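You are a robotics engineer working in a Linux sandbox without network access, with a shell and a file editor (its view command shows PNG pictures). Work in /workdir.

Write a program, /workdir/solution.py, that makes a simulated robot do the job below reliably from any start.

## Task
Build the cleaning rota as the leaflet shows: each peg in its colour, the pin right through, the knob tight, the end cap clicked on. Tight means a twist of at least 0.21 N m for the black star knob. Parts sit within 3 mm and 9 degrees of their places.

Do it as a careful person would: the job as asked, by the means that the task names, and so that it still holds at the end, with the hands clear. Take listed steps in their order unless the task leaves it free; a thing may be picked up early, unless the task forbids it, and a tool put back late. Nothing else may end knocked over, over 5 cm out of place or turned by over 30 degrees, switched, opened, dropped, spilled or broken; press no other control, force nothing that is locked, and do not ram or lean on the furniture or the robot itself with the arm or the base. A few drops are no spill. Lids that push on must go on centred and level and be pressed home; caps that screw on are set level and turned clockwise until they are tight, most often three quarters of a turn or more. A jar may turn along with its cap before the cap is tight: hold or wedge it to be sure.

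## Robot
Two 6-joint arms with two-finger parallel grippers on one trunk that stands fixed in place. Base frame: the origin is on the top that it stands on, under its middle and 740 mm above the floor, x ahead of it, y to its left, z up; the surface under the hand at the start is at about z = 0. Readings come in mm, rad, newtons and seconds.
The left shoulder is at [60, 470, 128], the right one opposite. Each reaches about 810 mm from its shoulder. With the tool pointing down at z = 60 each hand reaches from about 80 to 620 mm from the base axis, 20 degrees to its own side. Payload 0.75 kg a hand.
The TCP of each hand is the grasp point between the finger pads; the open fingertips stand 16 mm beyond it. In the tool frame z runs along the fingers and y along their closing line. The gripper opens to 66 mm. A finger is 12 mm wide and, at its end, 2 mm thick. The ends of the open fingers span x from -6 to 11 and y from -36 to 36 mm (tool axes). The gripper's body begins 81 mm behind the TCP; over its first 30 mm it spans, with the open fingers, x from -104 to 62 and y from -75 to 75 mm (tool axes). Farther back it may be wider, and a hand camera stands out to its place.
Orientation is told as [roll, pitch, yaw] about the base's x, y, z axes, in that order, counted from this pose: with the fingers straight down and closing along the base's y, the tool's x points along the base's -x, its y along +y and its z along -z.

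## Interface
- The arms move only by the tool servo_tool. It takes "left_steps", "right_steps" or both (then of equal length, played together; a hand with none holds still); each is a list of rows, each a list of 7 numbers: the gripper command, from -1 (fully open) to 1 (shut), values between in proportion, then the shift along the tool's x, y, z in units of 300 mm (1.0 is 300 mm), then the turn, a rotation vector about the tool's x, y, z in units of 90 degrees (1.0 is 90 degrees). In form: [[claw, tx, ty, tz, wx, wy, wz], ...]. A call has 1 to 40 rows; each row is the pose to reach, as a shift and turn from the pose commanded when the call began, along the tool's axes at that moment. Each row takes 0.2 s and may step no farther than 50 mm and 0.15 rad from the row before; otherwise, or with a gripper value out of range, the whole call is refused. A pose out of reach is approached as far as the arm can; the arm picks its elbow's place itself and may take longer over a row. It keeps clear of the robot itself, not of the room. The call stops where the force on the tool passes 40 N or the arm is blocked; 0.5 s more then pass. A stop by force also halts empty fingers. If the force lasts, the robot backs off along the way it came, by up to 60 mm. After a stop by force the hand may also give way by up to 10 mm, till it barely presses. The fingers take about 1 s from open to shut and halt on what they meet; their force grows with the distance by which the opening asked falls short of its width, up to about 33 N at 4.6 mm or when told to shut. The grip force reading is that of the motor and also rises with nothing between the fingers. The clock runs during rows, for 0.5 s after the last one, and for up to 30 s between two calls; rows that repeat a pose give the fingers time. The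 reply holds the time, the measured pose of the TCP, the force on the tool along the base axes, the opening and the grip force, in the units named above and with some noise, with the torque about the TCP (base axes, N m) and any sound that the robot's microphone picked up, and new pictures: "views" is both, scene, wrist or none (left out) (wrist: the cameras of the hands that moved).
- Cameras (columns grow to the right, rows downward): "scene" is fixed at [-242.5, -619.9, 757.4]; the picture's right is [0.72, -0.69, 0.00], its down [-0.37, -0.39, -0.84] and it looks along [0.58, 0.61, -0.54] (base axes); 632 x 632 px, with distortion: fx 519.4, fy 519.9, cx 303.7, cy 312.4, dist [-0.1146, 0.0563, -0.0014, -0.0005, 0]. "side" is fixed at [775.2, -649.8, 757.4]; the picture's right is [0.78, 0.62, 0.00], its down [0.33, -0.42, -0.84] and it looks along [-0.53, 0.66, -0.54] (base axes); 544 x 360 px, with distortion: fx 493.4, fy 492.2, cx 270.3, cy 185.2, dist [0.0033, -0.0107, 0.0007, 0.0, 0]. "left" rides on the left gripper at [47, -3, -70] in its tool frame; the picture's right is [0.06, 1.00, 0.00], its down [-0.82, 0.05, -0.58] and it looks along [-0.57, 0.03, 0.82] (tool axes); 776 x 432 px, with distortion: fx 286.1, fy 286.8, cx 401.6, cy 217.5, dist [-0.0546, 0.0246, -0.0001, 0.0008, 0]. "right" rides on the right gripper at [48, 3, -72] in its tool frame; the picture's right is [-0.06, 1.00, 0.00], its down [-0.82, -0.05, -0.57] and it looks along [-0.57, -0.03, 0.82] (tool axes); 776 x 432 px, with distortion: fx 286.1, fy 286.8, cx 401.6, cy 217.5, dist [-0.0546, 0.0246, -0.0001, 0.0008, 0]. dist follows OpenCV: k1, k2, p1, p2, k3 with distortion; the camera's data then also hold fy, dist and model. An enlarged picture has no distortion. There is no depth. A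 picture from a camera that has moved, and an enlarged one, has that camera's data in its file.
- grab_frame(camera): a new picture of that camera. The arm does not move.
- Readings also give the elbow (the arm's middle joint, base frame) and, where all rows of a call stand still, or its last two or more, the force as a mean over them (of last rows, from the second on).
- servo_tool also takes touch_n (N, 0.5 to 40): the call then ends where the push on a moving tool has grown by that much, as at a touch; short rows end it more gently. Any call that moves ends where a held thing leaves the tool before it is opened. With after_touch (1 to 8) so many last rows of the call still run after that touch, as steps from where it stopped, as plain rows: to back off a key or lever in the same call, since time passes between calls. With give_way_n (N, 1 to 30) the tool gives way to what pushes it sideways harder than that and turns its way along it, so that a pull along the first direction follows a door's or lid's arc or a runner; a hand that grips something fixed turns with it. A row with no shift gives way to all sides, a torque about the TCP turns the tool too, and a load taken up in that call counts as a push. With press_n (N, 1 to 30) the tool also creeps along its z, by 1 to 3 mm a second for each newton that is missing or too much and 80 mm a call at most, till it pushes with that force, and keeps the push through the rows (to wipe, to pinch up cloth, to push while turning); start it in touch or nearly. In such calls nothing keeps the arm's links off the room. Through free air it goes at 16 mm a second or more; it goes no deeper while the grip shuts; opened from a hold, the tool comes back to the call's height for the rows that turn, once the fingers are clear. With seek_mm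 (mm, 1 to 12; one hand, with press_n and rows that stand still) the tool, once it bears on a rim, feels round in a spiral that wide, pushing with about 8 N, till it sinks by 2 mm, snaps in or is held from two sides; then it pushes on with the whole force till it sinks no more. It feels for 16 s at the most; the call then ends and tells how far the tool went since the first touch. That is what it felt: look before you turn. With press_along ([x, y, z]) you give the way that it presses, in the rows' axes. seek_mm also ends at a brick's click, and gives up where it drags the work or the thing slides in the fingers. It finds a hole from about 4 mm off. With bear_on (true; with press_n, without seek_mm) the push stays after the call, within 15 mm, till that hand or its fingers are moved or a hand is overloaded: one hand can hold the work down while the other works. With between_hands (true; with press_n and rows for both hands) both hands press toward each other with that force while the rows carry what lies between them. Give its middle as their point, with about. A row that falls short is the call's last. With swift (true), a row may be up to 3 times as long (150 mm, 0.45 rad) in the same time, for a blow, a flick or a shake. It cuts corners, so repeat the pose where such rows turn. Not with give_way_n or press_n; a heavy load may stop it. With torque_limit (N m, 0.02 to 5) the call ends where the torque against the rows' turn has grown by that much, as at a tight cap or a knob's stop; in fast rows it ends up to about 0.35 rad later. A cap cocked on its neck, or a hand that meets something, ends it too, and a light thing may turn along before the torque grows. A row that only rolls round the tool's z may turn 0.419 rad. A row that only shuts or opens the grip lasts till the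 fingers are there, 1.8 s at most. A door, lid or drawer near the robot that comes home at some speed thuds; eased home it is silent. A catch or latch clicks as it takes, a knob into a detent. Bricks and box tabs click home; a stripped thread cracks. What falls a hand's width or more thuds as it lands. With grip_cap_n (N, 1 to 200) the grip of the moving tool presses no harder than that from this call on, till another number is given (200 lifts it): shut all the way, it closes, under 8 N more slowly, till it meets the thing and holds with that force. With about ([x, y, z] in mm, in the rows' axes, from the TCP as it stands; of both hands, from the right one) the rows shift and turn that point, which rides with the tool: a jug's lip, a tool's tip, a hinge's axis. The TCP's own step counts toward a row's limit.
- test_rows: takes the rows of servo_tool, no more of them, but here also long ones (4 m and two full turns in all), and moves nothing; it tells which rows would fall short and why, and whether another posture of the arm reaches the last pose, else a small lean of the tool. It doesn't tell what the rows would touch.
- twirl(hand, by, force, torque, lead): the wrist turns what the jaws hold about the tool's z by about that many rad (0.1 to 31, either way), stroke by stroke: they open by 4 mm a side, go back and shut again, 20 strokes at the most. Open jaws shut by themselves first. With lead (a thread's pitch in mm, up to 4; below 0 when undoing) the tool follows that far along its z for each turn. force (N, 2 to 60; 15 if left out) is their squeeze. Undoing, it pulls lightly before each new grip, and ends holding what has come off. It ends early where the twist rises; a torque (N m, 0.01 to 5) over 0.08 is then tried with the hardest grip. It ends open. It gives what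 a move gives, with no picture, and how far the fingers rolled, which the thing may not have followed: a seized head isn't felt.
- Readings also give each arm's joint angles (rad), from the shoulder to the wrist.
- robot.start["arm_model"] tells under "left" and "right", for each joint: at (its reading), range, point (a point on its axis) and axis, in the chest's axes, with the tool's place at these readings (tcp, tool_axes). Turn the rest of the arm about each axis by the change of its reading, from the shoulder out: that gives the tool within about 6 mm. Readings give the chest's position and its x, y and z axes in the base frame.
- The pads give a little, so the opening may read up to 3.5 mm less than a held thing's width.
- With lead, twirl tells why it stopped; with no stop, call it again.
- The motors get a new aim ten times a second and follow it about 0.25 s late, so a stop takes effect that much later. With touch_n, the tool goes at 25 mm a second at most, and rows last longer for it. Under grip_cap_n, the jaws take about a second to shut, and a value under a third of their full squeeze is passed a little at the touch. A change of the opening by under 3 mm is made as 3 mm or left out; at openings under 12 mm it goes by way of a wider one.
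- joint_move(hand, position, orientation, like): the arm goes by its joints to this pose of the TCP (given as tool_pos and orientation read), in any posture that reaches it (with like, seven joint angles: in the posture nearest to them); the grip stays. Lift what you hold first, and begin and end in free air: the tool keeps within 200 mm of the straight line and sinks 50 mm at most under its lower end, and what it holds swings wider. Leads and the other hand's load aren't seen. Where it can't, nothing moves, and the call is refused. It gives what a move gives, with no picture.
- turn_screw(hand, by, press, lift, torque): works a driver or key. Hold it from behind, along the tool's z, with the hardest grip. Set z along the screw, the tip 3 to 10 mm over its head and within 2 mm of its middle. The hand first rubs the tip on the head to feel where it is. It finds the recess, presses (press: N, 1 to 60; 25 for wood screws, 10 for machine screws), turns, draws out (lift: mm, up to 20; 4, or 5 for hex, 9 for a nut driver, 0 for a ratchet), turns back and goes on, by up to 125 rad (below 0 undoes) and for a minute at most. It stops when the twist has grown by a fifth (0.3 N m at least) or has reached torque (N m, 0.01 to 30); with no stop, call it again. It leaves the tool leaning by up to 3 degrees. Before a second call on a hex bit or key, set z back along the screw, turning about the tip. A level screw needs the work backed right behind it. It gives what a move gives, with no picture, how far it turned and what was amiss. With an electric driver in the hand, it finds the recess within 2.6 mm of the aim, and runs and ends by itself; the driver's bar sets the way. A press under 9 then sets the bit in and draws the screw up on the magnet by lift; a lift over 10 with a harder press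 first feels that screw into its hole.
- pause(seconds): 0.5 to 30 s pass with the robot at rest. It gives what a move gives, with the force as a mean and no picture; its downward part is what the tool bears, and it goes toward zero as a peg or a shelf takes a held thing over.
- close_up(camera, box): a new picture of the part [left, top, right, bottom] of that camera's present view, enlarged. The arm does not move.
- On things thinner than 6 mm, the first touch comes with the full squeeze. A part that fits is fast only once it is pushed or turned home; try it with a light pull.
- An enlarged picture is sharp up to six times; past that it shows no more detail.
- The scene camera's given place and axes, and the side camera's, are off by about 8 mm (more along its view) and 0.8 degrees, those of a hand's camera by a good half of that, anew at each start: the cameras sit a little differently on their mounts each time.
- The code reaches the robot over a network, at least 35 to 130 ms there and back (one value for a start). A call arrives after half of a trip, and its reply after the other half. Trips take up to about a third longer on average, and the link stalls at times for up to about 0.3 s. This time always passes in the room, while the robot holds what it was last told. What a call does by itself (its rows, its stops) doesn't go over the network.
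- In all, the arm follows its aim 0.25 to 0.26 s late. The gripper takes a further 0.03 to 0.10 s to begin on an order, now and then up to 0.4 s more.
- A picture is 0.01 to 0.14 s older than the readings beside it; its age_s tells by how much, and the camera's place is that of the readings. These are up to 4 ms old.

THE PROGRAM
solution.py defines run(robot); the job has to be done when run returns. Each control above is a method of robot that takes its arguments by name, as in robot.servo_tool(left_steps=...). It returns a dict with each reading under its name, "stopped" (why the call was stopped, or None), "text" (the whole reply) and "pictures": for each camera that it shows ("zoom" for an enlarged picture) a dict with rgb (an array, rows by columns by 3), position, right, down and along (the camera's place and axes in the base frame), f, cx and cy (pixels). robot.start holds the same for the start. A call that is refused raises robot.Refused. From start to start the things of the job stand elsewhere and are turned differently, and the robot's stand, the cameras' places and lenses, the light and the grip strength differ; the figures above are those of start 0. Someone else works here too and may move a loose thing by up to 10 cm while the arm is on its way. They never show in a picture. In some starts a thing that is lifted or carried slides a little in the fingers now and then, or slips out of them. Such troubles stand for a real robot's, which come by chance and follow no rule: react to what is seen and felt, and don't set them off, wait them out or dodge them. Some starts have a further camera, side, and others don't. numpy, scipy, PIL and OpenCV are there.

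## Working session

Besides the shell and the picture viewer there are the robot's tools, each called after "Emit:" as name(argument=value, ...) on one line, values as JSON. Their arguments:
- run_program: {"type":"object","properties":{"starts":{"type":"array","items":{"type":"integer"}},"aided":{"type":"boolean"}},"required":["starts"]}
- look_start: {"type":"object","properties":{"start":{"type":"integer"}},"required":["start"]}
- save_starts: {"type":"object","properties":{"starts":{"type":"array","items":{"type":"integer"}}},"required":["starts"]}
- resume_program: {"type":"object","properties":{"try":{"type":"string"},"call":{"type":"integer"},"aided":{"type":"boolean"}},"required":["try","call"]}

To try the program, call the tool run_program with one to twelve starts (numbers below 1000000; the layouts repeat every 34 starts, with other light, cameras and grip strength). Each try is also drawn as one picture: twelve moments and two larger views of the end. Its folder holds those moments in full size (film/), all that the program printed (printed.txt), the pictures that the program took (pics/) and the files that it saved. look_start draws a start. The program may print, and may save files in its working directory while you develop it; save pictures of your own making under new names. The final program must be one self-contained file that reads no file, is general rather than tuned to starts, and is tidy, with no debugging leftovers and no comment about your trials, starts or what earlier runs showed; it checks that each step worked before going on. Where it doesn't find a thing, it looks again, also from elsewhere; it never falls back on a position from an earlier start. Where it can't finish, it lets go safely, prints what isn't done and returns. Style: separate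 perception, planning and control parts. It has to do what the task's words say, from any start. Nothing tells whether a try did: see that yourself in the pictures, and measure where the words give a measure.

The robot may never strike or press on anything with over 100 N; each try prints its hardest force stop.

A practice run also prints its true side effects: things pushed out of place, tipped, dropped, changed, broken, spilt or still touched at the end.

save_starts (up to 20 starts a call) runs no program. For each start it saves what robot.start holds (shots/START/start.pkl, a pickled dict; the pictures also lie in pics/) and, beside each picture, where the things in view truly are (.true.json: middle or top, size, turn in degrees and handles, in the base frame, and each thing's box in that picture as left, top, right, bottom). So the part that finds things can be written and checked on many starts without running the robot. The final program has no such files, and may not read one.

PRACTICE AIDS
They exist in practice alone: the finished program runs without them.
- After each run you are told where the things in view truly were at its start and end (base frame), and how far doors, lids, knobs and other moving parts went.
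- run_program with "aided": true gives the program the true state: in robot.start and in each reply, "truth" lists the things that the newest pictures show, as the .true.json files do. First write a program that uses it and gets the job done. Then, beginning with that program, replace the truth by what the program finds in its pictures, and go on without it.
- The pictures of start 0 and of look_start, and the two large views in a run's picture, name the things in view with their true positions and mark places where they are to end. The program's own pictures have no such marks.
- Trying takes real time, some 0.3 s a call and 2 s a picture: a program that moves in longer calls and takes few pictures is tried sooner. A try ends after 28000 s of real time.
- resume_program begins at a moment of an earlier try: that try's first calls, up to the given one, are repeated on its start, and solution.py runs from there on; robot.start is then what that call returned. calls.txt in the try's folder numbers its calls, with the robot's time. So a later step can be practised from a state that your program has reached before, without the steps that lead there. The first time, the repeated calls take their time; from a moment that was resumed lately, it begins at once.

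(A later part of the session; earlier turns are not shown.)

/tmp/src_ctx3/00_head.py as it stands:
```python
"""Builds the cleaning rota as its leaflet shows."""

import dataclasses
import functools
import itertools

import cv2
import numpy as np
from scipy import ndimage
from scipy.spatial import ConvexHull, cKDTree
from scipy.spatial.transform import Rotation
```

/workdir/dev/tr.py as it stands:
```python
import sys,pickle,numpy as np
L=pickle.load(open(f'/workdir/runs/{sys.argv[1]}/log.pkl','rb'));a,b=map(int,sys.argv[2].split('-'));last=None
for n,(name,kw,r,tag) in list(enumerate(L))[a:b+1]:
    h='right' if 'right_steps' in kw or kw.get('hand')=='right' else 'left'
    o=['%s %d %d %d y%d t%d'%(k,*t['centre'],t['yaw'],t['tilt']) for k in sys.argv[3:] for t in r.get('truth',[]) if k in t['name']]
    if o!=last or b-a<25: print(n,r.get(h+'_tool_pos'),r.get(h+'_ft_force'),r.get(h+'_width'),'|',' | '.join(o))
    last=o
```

```bash
cd /workdir/dev; awk '$1>=137 && $1<=176' ../runs/019_start1/trace.txt | grep -v -E 'zoom|track board|track disc' | cut -c1-125; python3 tr.py 019_start1 140-176 'lock pin' pointer | cut -c1-130
```

```text
137   track pointer #31 s0.84 v0.87 [0.3 0 -1.4 -5.1 -6.6 0.2]
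137 PIN left 45.0 1.6  t258 cpu37
139   track pin #32 s0.44 v0.80 [0.9 -1.3 0 0 0 -1.0]
145   shut 14.6 [1.5 -3.3 0.3] [-0.3 0 -0.9]
147   held #33 s0.45 v0.28 [-0.6 0.2 -0.1 -0.4 -0.4 -0.4] or #34 s0.35 v0.41 [-2.9 0.1 1.1 0 -4.7 0]
150   held #35 s0.23 v0.29 [-0.5 0 -0.3 -0.2 -0.2 -0.2] or #36 s0.24 v0.28 [-1.4 0.3 0.2 0.2 0.8 0.1]
150   track pointer #39 s0.86 v0.32 [-0.2 -0.1 -0.1 -0.2 0.2 -0.3]
153   held #40 s0.25 v0.28 [-0.1 0 0 -0.1 -0.2 -0.1] SLID #41 s0.44 v0.24 [-0.3 0 2.2 -0.1 4.3 -0.1]
153   track pointer #46 s0.84 v0.44 [0.1 0.2 -0.6 1.4 0.7 0.8]
153   lined [5.1 0.3 -2.9] [-1.2 -4.9 0.2]
154   down 45 [-0.3 0.4 -2.4] -1.7
156   held #47 s0.42 v0.22 [0.0 0 -0.1 0 0 0] or #48 s0.42 v0.24 [-0.2 0 -0.2 0 -0.7 0]
156   track pointer #51 s0.83 v0.34 [-0.1 -0.2 -0.3 0.5 0.8 -0.1]
159   held #52 s0.41 v0.23 [-0.1 0 -0.1 -0.1 -0.2 -0.1] or #53 s0.39 v0.25 [-0.3 0 0 0 -0.7 0]
159   track pointer #58 s0.85 v0.29 [0.0 -0.1 0.1 -0.1 -0.6 -0.1]
159   lined [2.0 -0.6 -5.8] [0 -0.1 -0.2]
160   down 45 [-0.5 -0.3 -0.7] 0.3
161   down 42.5 [-0.4 0.1 -0.2] 2.7
162   down 38.5 [-0.3 0.4 0.3] 3.4
163   down 32.6 [-0.4 0.4 -3.0] 10.8
165   held #59 s0.41 v0.25 [-0.2 0 -0.2 0 -0.6 0] or #60 s0.40 v0.25 [-0.2 0 -0.2 0 -0.7 0]
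165   track pointer #63 s0.86 v0.32 [-0.1 0.2 0 -0.4 0.5 0]
168   held #64 s0.39 v0.25 [0 0 0 -0.1 -0.1 -0.1] or #65 s0.39 v0.25 [0 0 0 -0.1 -0.1 -0.1]
168   track pointer #70 s0.82 v0.32 [0.0 -0.1 -0.1 0.2 0.2 0.1]
168   lined [-0.7 1.0 -7.0] [0 -0.3 0.3]
169   down 45 [0.0 0.3 -0.1] 4.0
170   down 42.5 [1.0 0.2 0.1] 3.2
171   down 38.5 [-0.4 -0.2 -0.4] 3.7
172   down 32.6 [-0.2 -0.1 -2.4] 11.1
174   held #71 s0.38 v0.23 [0 0 -0.1 0 -0.2 0] or #72 s0.40 v0.25 [-0.3 0 -0.1 0 -0.7 0]
174   track pointer #75 s0.86 v0.31 [0 -0.2 -0.1 -0.1 -0.6 0.5]
140 [579.7, 1.4, 34.7] [-5.7, 4.3, 2.7] 25.0 | lock pin 594 -26 7 y-138 t84 | pointer 271 392 56 y-103 t11
145 [584.7, 2.5, 21.0] [3.0, -1.6, 6.6] 14.6 | lock pin 596 -24 7 y-137 t85 | pointer 271 392 56 y-103 t11
146 [583.9, 1.6, 57.3] [-0.7, 0.7, -6.7] 14.6 | lock pin 596 -23 42 y-136 t82 | pointer 271 392 56 y-103 t11
148 [307.1, 394.2, 215.3] [-0.6, 0.8, 1.3] 14.6 | lock pin 313 397 188 y-94 t29 | pointer 271 392 56 y-103 t11
149 [272.3, 390.1, 136.7] [0.5, 0.4, 3.4] 14.6 | lock pin 265 396 110 y-93 t2 | pointer 271 392 56 y-103 t11
150 [272.2, 390.1, 136.6] [0.8, -0.4, 3.0] 14.6 | lock pin 265 396 109 y-93 t2 | pointer 271 392 56 y-103 t11
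151 [270.7, 386.0, 127.7] [1.0, 1.0, 4.5] 14.6 | lock pin 263 392 101 y-93 t1 | pointer 271 392 56 y-103 t11
152 [269.9, 386.2, 125.3] [4.2, -1.5, 1.9] 14.6 | lock pin 262 392 99 y-93 t1 | pointer 271 392 56 y-103 t11
153 None None None | lock pin 262 392 98 y-93 t1 | pointer 271 392 56 y-103 t11
154 [275.1, 386.5, 126.8] [-7.7, 2.3, -1.7] 14.6 | lock pin 267 392 100 y-93 t1 | pointer 271 392 56 y-103 t11
155 [274.8, 386.6, 137.5] [0.0, 0.7, -6.7] 14.6 | lock pin 267 393 111 y-93 t1 | pointer 271 392 56 y-103 t11
157 [267.7, 388.2, 129.4] [2.7, 0.2, 2.2] 14.6 | lock pin 263 394 102 y-93 t5 | pointer 271 392 56 y-103 t11
159 None None None | lock pin 262 394 102 y-93 t5 | pointer 271 392 56 y-103 t11
160 [270.5, 387.7, 126.1] [-5.2, 1.6, 0.3] 14.6 | lock pin 265 393 99 y-93 t5 | pointer 271 392 56 y-103 t11
161 [270.1, 387.3, 123.2] [4.0, 0.0, 2.7] 14.6 | lock pin 265 393 96 y-93 t5 | pointer 271 392 56 y-103 t11
162 [269.5, 387.2, 118.8] [0.8, -0.6, 3.4] 14.6 | lock pin 265 393 91 y-93 t5 | pointer 271 392 56 y-103 t11
163 [269.8, 387.2, 116.2] [0.6, 0.1, 10.8] 14.6 | lock pin 265 393 89 y-93 t5 | pointer 271 392 56 y-103 t14
164 [269.9, 386.6, 135.0] [0.7, -0.5, -5.1] 14.6 | lock pin 264 392 108 y-93 t4 | pointer 271 393 56 y-103 t11
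166 [270.6, 386.8, 130.5] [0.8, -0.6, 3.4] 14.6 | lock pin 265 392 103 y-93 t5 | pointer 271 393 56 y-103 t11
167 [270.5, 386.8, 130.4] [1.4, -0.1, 4.1] 14.6 | lock pin 265 393 103 y-93 t5 | pointer 271 393 56 y-103 t11
169 [269.9, 388.5, 125.4] [0.4, -0.4, 4.0] 14.6 | lock pin 264 394 98 y-93 t5 | pointer 271 393 56 y-103 t11
170 [268.9, 388.6, 122.9] [0.6, -0.4, 3.2] 14.6 | lock pin 264 394 95 y-93 t5 | pointer 271 393 56 y-103 t11
171 [270.3, 389.0, 119.4] [0.6, -0.2, 3.7] 14.6 | lock pin 265 395 92 y-93 t5 | pointer 271 393 56 y-103 t11
172 [270.0, 388.9, 115.5] [3.4, -0.3, 11.1] 14.6 | lock pin 265 395 88 y-93 t5 | pointer 271 392 55 y-103 t15
173 [269.9, 388.5, 134.5] [1.1, -0.3, -5.2] 14.6 | lock pin 264 394 107 y-93 t4 | pointer 271 392 56 y-102 t11
175 [268.6, 386.8, 130.0] [1.8, 0.5, 4.0] 14.6 | lock pin 263 393 102 y-93 t5 | pointer 271 392 56 y-102 t11
```

```bash
cd /workdir && ls && wc -l src/* && ls dev
```

```text
__pycache__
dev
pics
runs
shots
solution.py
src
start0
   19 src/00_head.py
  158 src/10_geometry.py
  170 src/20_parts.py
   61 src/25_kit.py
  176 src/30_views.py
   58 src/35_colour.py
  106 src/40_fit.py
   84 src/45_votes.py
  200 src/50_scene.py
  223 src/60_plan.py
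  134 src/70_arm.py
  337 src/80_build.py
 1726 total
ba0.py
ba_004_start0.pkl
ba_004_start2.pkl
ba_004_start5.pkl
build.sh
cal_005_start0.npy
cal_005_start1.npy
cal_005_start16.npy
cal_005_start17.npy
cal_005_start19.npy
cal_005_start2.npy
cal_005_start26.npy
cal_005_start27.npy
cal_005_start3.npy
cal_005_start4.npy
cal_005_start5.npy
cal_005_start8.npy
cal_006_start0.npy
cal_006_start4.npy
colours.pkl
common.py
cover.py
ev.py
exp1.py
exp2.py
exp3.py
explib.py
fit0.py
fit1.py
fit2.py
fit3.py
fits.py
fr.pkl
fr.py
fr2.py
fr3.py
lib.py
logwrap.py
meas.py
res.py
resume.py
scene_0.pkl
scene_1.pkl
scene_16.pkl
scene_17.pkl
scene_19.pkl
scene_2.pkl
scene_26.pkl
scene_27.pkl
scene_3.pkl
scene_4.pkl
scene_5.pkl
scene_8.pkl
sol_survey.py
special.py
sub.py
t1.py
t10.py
t11.py
t12.py
t13.py
t14.py
t15.py
t16.py
t2.py
t20.py
t21.py
t22.py
t22.sh
t23.py
t24.py
t3.py
t30.py
t31.py
t4.py
t40.py
t41.py
t42.py
t43.py
t5.py
t6.py
t7.py
t8.py
t9.py
tr.py
trace.py
xa.py
xlib.py
```

```bash
cd /workdir && cat src/00_head.py src/10_geometry.py src/20_parts.py src/25_kit.py
```

```text
"""Builds the cleaning rota as its leaflet shows."""

import contextlib
import copy  # DEV
import dataclasses
import functools
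import itertools

import cv2
import numpy as np
from scipy import ndimage
from scipy.spatial import ConvexHull, cKDTree
from scipy.spatial.transform import Rotation


class Setback(Exception):
    """A step did not go as it should."""


# ======================================================================================
# Geometry and kinematics (lengths in mm, angles in rad, poses as 4 x 4 matrices)
# ======================================================================================

UP = np.array([0.0, 0.0, 1.0])
TOOL_DOWN = np.diag([-1.0, 1.0, -1.0])


def unit(v):
    v = np.asarray(v, float)
    return v / np.maximum(length(v)[..., None], 1e-12)


def length(v):
    return np.sqrt(np.einsum("...i,...i", v, v))


def wrap(angle):
    return (angle + np.pi) % (2 * np.pi) - np.pi


def heading(v):
    return np.arctan2(v[..., 1], v[..., 0])


def rot(axis, angle):
    """Rotation matrices about a coordinate axis (0, 1 or 2)."""
    angle = np.asarray(angle, float)
    i, j = (axis + 1) % 3, (axis + 2) % 3
    m = np.zeros(angle.shape + (3, 3))
    m[..., axis, axis] = 1
    m[..., i, i] = m[..., j, j] = np.cos(angle)
    m[..., j, i] = np.sin(angle)
    m[..., i, j] = -m[..., j, i]
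    return m


def rot_of(vector):
    return cv2.Rodrigues(np.asarray(vector, float))[0]


def vector_of(rotation):
    return Rotation.from_matrix(rotation).as_rotvec()


def rot_between(a, b):
    """The smallest rotation that takes direction a to direction b."""
    axis = np.cross(a, b)
    return rot_of(unit(axis) * np.arctan2(length(axis), np.dot(a, b)))


def pose(position=(0, 0, 0), rotation=np.eye(3)):
    position, rotation = np.asarray(position, float), np.asarray(rotation, float)
    m = np.zeros(np.broadcast_shapes(position.shape[:-1], rotation.shape[:-2]) + (4, 4))
    m[..., :3, :3], m[..., :3, 3], m[..., 3, 3] = rotation, position, 1
    return m


def inverse(p):
    back = np.swapaxes(p[..., :3, :3], -1, -2)
    return pose(-(back @ p[..., :3, 3:])[..., 0], back)


def apply(p, points):
    return np.asarray(points, float) @ p[:3, :3].T + p[:3, 3]


def shifted(p, shift):
    return pose(p[..., :3, 3] + shift, p[..., :3, :3])


def turned(p, rotation, about):
    """Pose p after a rotation about a point, both given in p's parent frame."""
    return pose(about - rotation @ about, rotation) @ p


def blend(a, b, share):
    turn = vector_of(b[:3, :3] @ a[:3, :3].T)
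    return pose(a[:3, 3] + share * (b[:3, 3] - a[:3, 3]), rot_of(share * turn) @ a[:3, :3])


class Chain:
    """Closed-form kinematics of one arm: waist, shoulder, elbow and a spherical wrist."""

    JOINTS = [0, 1, 3, 4, 5, 6]

    def __init__(self, model, chest):
        at, limits, point, axis = (np.array(model[key])[self.JOINTS]
                                   for key in ("at", "range", "point", "axis"))
        upper, fore, hand = point[2] - point[1], point[4] - point[2], model["tcp"] - point[4]
        self.sign = np.sign([axis[0, 2], 1, 1, axis[3] @ fore, 1, axis[5] @ hand])
        self.low, self.high = np.sort(limits * self.sign[:, None]).T
        self.shoulder = point[1] + np.round(chest)
        self.upper, self.fore, self.hand = length(upper), length(fore), length(hand)
        self.bend = np.arctan2(upper @ np.cross(axis[1], UP), upper[2]) - at[1]

    def skeleton(self, q):
        """Elbow, wrist, the six joint axes and the tool's pose."""
        q = np.moveaxis(np.asarray(q, float), -1, 0)
        waist = rot(2, q[0])
        elbow = self.shoulder + self.upper * (waist @ rot(1, q[1] + self.bend))[..., 2]
        fore = waist @ rot(1, q[1] + q[2] - np.pi / 2) @ rot(0, q[3])
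        wrist = elbow + self.fore * fore[..., 0]
        tool = fore @ rot(1, q[4] + np.pi / 2) @ rot(2, q[5])
        axes = np.stack([waist[..., 2], waist[..., 1], waist[..., 1],
                         fore[..., 0], fore[..., 1], tool[..., 2]], -2)
        return elbow, wrist, axes, pose(wrist + self.hand * tool[..., 2], tool)

    def forward(self, q):
        return self.skeleton(q)[3]

    def stretch(self, q):
        """The distance from shoulder to wrist, as a share of the greatest."""
        return abs(self.upper + self.fore * np.exp(1j * (q[..., 2] - self.bend))) / (self.upper + self.fore)

    def jacobian(self, q, point=(0, 0, 0)):
        """Shift of a point of the tool (rows 0-2) and turn of the tool (rows 3-5) per joint."""
        elbow, wrist, axes, tool = self.skeleton(q)
        pivots = np.array([self.shoulder, self.shoulder, elbow, wrist, wrist, wrist])
        return np.vstack([np.cross(axes, apply(tool, point) - pivots).T, axes.T])

    def load(self, q):
        """Rough torque of the arm's own weight about each joint, in N m."""
        elbow, wrist, axes, tool = self.skeleton(q)
        hand = wrist + 100 * tool[..., :3, 2] - 15 * tool[..., :3, 0]
        at_wrist = 0.96 * (hand - wrist)
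        at_elbow = at_wrist + 1.42 * (wrist - elbow)
        at_shoulder = at_elbow + 2.25 * (elbow - self.shoulder)
        moments = np.stack([at_shoulder] * 2 + [at_elbow] + [at_wrist] * 3, -2)
        return 9.81e-3 * (np.cross(moments, -UP) * axes).sum(-1)

    def solve(self, tool):
        """Joint angles with the elbow up and the wrist bent forward; NaN where out of reach."""
        reach = tool[..., :3, 3] - self.hand * tool[..., :3, 2] - self.shoulder
        far = length(reach)
        with np.errstate(invalid="ignore"):
            lift = np.arccos((self.upper ** 2 + far ** 2 - self.fore ** 2) / (2 * self.upper * far))
            drop = np.arccos((self.fore ** 2 + far ** 2 - self.upper ** 2) / (2 * self.fore * far))
        waist, slope = heading(reach), np.arccos(reach[..., 2] / far)
        fore = rot(2, waist) @ rot(1, slope + drop - np.pi / 2)
        m = np.swapaxes(fore, -1, -2) @ tool[..., :3, :3]
        shoulder = slope - lift - self.bend
        return np.stack([waist, shoulder, slope + drop - shoulder,
                         np.arctan2(m[..., 1, 2], -m[..., 2, 2]),
                         np.arccos(np.clip(m[..., 0, 2], -1, 1)),
                         np.arctan2(m[..., 0, 1], -m[..., 0, 0])], -1)

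    def read(self, angles, position, orientation):
        """Joint angles, sharpened with the tool's pose, which is reported more finely."""
        q = np.array(angles)[self.JOINTS] * self.sign
        tool = self.forward(q)
        rotation = Rotation.from_euler("xyz", orientation).as_matrix() @ TOOL_DOWN
        miss = np.r_[position - tool[:3, 3], vector_of(rotation @ tool[:3, :3].T), np.zeros(6)]
        noise = np.repeat([0.12, 7e-4, 6e-4, 6e-4], 3)
        rows = np.vstack([self.jacobian(q), np.eye(6)]) / noise[:, None]
        return q + np.linalg.lstsq(rows, miss / noise, rcond=None)[0]



# ======================================================================================
# The kit: shapes in their built attitude, with the origin at the foot of the axis
# ======================================================================================

class Solid:
    """A convex piece of a shape. Only painted pieces are looked for in pictures."""

    def __init__(self, corners, paint=None):
        self.hull, self.paint = ConvexHull(corners), paint
        self.corners = self.hull.points[self.hull.vertices]
        self.planes = np.unique(self.hull.equations.round(5), axis=0).T.astype(np.float32)

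    def beyond(self, points):
        return points @ self.planes[:3] + self.planes[3]

    def hides(self, eye, points, margin):
        """Whether the piece, grown by the margin, lies between the eye and each point."""
        here, there = self.beyond(points) - margin, self.beyond(eye) - margin
        crossing = here / (here - there + 1e-9)
        return (np.where(here >= there, crossing, 0).max(1, initial=0)
                < np.where(here < there, crossing, 1).min(1, initial=1))

    def skin(self, spacing):
        """Points all over the surface."""
        points = []
        for face in self.hull.points[self.hull.simplices]:
            a, b, c = np.roll(face, 1 - length(face - np.roll(face, -1, 0)).argmin(), 0)
            side = np.linspace(b, c, int(2 * length(c - b) / spacing) + 2)
            points.append(np.linspace(side, a, int(2 * length(side - a).max() / spacing) + 2).reshape(-1, 3))
        points = np.vstack([self.corners] + points)
        return points[np.unique(points // spacing, axis=0, return_index=True)[1]]


class Shape:
    """Convex pieces, and marks on them: anticlockwise loops, each with the paint inside it."""

    def __init__(self, solids, marks=(), spacing=3.0):
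        self.solids, self.marks, self.spacing = solids, list(marks), spacing
        self.corners = np.vstack([solid.corners for solid in solids])
        self.middle = (self.corners.min(0) + self.corners.max(0)) / 2
        self.radius = length(self.corners - self.middle).max()
        self.height = self.corners[:, 2].max()

    def skin(self):
        return np.vstack([solid.skin(self.spacing) for solid in self.solids])

    def rims(self, place, project, spacing):
        """Points, directions and paints along the marks and round the painted pieces as seen."""
        loops = [(apply(place, loop), paint) for loop, paint in self.marks]
        for solid in self.solids:
            if solid.paint:
                corners = apply(place, solid.corners)
                rim = cv2.convexHull(project(corners).astype(np.float32), None, True, False)
                loops.append((corners[rim[:, 0]], solid.paint))
        found = []
        for loop, paint in loops:
            sides = np.diff(loop, axis=0, append=loop[:1])
            run = np.r_[0, np.cumsum(length(sides))]
            count = int(min(max(run[-1] / spacing, 8), 120))
            share, side = np.modf(np.interp((np.arange(count) + 0.5) / count * run[-1], run, range(len(run))))
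            side = side.astype(int)
            found.append((loop[side] + share[:, None] * sides[side], sides[side], [PAINTS.index(paint)] * count))
        return map(np.concatenate, zip(*found))

    def resting(self, tilt):
        """The pose in which the shape rests on level ground, tilted by so many degrees."""
        rotation = rot(0, np.radians(tilt))
        return pose(-(rotation @ self.middle) * [1, 1, 0] - (self.corners @ rotation[2]).min() * UP, rotation)

    def hides(self, place, eye, points, margin):
        """Whether the shape, at this place, lies between the eye and each point."""
        middle = apply(place, self.middle) - eye
        hidden = middle @ middle - (unit(points - eye) @ middle) ** 2 < (self.radius + 2) ** 2
        if hidden.any():
            eye, points = ((spot - place[:3, 3]) @ place[:3, :3] for spot in (eye, points[hidden]))
            hidden[hidden] = np.any([solid.hides(eye, points, margin) for solid in self.solids], 0)
        return hidden


class Thing:
    def __init__(self, shape, place=np.eye(4)):
        self.shape, self.place = shape, place

    @property
    def middle(self):
        return apply(self.place, self.shape.middle)


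def clearance(things, points, limit=60.0):
    """How far each point stays from the nearest of the things, up to a limit; negative inside."""
    flat = points.reshape(-1, 3)
    gaps, low, high = np.full(len(flat), limit), flat.min(0, initial=1e9), flat.max(0, initial=-1e9)
    for thing in things:
        corners = apply(thing.place, thing.shape.corners)
        first, last = corners.min(0) - limit, corners.max(0) + limit
        if (first < high).all() and (last > low).all():
            near = np.flatnonzero(flat[:, 2] < last[2])
            for axis in (1, 0):
                near = near[abs(flat[near, axis] - (first + last)[axis] / 2) < (last - first)[axis] / 2]
            local = apply(inverse(thing.place), flat[near]).astype(np.float32)
            gaps[near] = np.min([gaps[near]] + [solid.beyond(local).max(1) for solid in thing.shape.solids], 0)
    return gaps.reshape(points.shape[:-1])


def circle(radius, z, at=(0, 0)):
    angles = np.linspace(0, 2 * np.pi, 8 * int(2.5 + radius / 8), endpoint=False)
    return rot(2, angles) @ [radius, 0, 0] + [at[0], at[1], z]


def oblong(x0, x1, y0, y1, z):
    return np.array([[x0, y0, z], [x1, y0, z], [x1, y1, z], [x0, y1, z]], float)


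def lathed(profile, paint=None, at=(0, 0)):
    return Solid(np.vstack([circle(radius, z, at) for radius, z in profile]), paint)


def prism(foot, height, paint=None):
    return Solid(np.vstack([foot, foot + height * UP]), paint)


COLOURS = ["red", "orange", "yellow", "green", "blue", "purple", "black", "white"]
BOARD_TOP, DISC_TOP, POST_TOP, RACK_TOP, BLOCK_TOP = 18.0, 12.0, 110.0, 22.0, 30.0
LOCK = np.array([0.0, -33.0, 0.0])
SLOT = np.array([0.0, 123.0, BOARD_TOP])
SLOT_DEPTH = 10.0
RINGS = rot(2, np.radians(67.5 - 45 * np.arange(8))) @ [58.0, 0.0, 0.0]
RACK_HOLES = np.array([(x, y, 6.0) for x in (-69, -23, 23, 69) for y in (-24, 24)])
ARROW = np.array([[11, 13, 0], [-11, 13, 0], [-11, -40, 0], [0, -62, 0], [11, -40, 0]], float)

BOARD = Shape(
    [prism(oblong(-115, 115, -115, 135, 0), BOARD_TOP), lathed([(4, 18), (4, 108), (3, POST_TOP)]),
     lathed([(8.5, 18), (8.5, 25)], "red", LOCK), prism(oblong(-55, 55, -7.2, 7.2, 0) + SLOT, SLOT_DEPTH)],
    [(oblong(-110, 110, -110, 110, BOARD_TOP), "cream")]
    + [(oblong(75, 106, -0.6, 0.6, BOARD_TOP) @ turn, "ink") for turn in rot(2, np.arange(8) * np.pi / 4)])
DISC = Shape(
    [lathed([(78, 0), (78, DISC_TOP)], "wood"), lathed([(15, DISC_TOP), (15, 28)])],
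    [(circle(16, DISC_TOP, at), paint) for at, paint in zip(RINGS, COLOURS)]
    + [(circle(8, DISC_TOP, LOCK), "red"), (circle(4.8, 28), "ink")])
SPACER = Shape([lathed([(16, 0), (16, 8)])], [(circle(16, 8), "white"), (circle(4.7, 8), "ink")])
POINTER = Shape([prism(ARROW, 8, "red")], [(circle(4.9, 8), None), (circle(4.9, 8, LOCK), None)])
PIN = Shape([lathed([(3, 0), (4, 1.5), (4, 43)], "steel"), lathed([(8, 43), (8, 57.5), (7, 59)], "steel")])
COLLAR = Shape([lathed([(9.5, 0), (9.5, 20)], "black")], [(circle(5.4, 20), "ink")])
KNOB = Shape([lathed([(14.6, 0), (14.6, 15)], "black")], [(circle(4.2, 15), "ink")])
CAP = Shape([lathed([(8, 0), (8, 11.4), (5.6, 15.3)], "blue")], [(circle(4.2, 0)[::-1], "ink")])
PLATE = Shape([prism(oblong(-50, 50, -3, 3, 0), 45, "teal")])
PEGS = {paint: Shape([lathed([(4.5, 0), (5.5, 1), (5.5, 16)], "wood"),
                      lathed([(10.5, 16), (10.5, 37), (9, 39)], paint)], [(circle(9, 39), None)])
        for paint in COLOURS}
RACK = Shape([prism(oblong(-90, 90, -45, 45, 0), RACK_TOP, "wood")])
STAND = Shape([prism(oblong(-58, 58, -18, 18, 0), 8, "wood"), prism(oblong(-58, 58, -7.5, 7.5, 8), 10)])
STAND_WITH_PLATE = Shape(STAND.solids + [prism(oblong(-50, 50, -3, 3, 8), 45, "teal")])
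BLOCK = Shape([prism(oblong(-20, 20, -20, 20, 0), BLOCK_TOP, "wood")], [(circle(4.6, BLOCK_TOP), "ink")])

# Sections of a finger, in tool axes: z, lowest and highest x, inner and outer y past half the opening.
FINGER = np.array([[16, -3, 7, 0.5, 2.5], [0, -8, 11.5, 0.5, 8], [-25, -18, 17.5, 2.5, 19],
                   [-36, -23, 20, 3.5, 25], [-45, -28, 28, 4, 29], [-58, -28, 28, 5, 29],
                   [-74, -21, 20, 5, 29]])

PAD = np.array([2.0, 0.0, 11.0])            # between the pads, where small things are held
FINGER_TIP = np.array([2.0, 0.0, 16.0])     # between the middles of the fingers' ends
FINGER_END = np.array([0.0, 0.0, 16.0])     # on the axis of the last joint, level with the fingers' ends


def finger_pieces(opening):
    sections = np.array([[[(x, side * (y + opening / 2), z) for x in (x0, x1) for y in (y0, y1)]
                          for z, x0, x1, y0, y1 in FINGER] for side in (-1, 1)])
    return np.concatenate([sections[:, 1:], sections[:, :-1]], 2).reshape(-1, 8, 3)


SEATS = {"rack": RACK_HOLES, "stand": [8 * UP], "block": [5.5 * UP]}
TIGHT = 0.21


@dataclasses.dataclass(eq=False)
class Part(Thing):
    name: str
    shape: Shape
    tilts: tuple = (0,)                 # attitudes that it may be found in, in degrees from upright
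    holder: str = None                  # the holder that is made for it
    goal: tuple = (0, 0, 0)             # its built place, on the board
    entry: float = 0.0                  # how far above that place it begins to engage
    drop: float = 0.0                   # how far above that place it is let go
    guides: tuple = (("board", 0),)     # what it has to be in line with, at heights above that place
    width: float = 0.0                  # between the fingers
    hold: tuple = (0, 0, 0)             # the lowest point that the fingertips reach
    pitch: int = 30                     # by how many degrees the fingers may point off its axis
    yaws: tuple = ()                    # the closing directions that suit it, unless it is round
    place: np.ndarray = None
    handled: bool = False               # it has been picked up
    built: bool = False                 # it sits on the board
    done: bool = False                  # and is fastened, if it has to be
    setbacks: int = 0
    refuted: tuple = ()                 # spots where a closer look did not show it

    @property
    def postures(self):
        return [self.shape.resting(tilt) for tilt in self.tilts]

    @property
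    def is_peg(self):
        return self.holder == "rack"

    @property
    def captive(self):
        """Whether the post runs right through it once it is built."""
        return not any(self.goal[:2]) and self.goal[2] + self.shape.height < POST_TOP

    def doubts(self, spot):
        return sum(length(spot - refuted) < 12 for refuted in self.refuted)


def make_parts():
    """The parts in the leaflet's order."""
    pegs = [Part(paint + " peg", PEGS[paint], (0, 90, 180), "rack", ring + 22 * UP, entry=16, drop=17.5,
                 guides=(("disc", 0),), width=21, hold=21 * UP, pitch=180) for paint, ring in zip(COLOURS, RINGS)]
    return [
        Part("spacer", SPACER, goal=18 * UP, entry=92, drop=14, width=32, hold=1.2 * UP),
        Part("disc", DISC, goal=26 * UP, entry=84, drop=1, width=30, hold=14 * UP, pitch=15,
             yaws=tuple(range(0, 360, 15))),
        Part("pointer", POINTER, goal=54 * UP, entry=56, drop=1, width=22, hold=(0, -16, 1.2), yaws=(90, -90)),
        Part("pin", PIN, (84.5, 180, 38, 60), "block", LOCK + 19 * UP, entry=43, drop=3,
             guides=(("board", 8), ("disc", 14), ("disc", 23), ("pointer", 33)), width=16, hold=44.5 * UP, pitch=137),
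        *pegs,
        Part("collar", COLLAR, (0, 90), goal=62 * UP, entry=48, drop=4, width=19, hold=4 * UP, pitch=137),
        Part("knob", KNOB, (0, 90), goal=82 * UP, entry=28, drop=8, width=29.5, hold=2.5 * UP, pitch=60),
        Part("cap", CAP, (0, 90, 180), goal=101.5 * UP, entry=8.5, drop=1.5, width=16, hold=2 * UP, pitch=143),
        Part("plate", PLATE, (0, 90), "stand", SLOT, entry=SLOT_DEPTH, drop=1,
             width=6, hold=27 * UP, pitch=45, yaws=(0, 180))]
```

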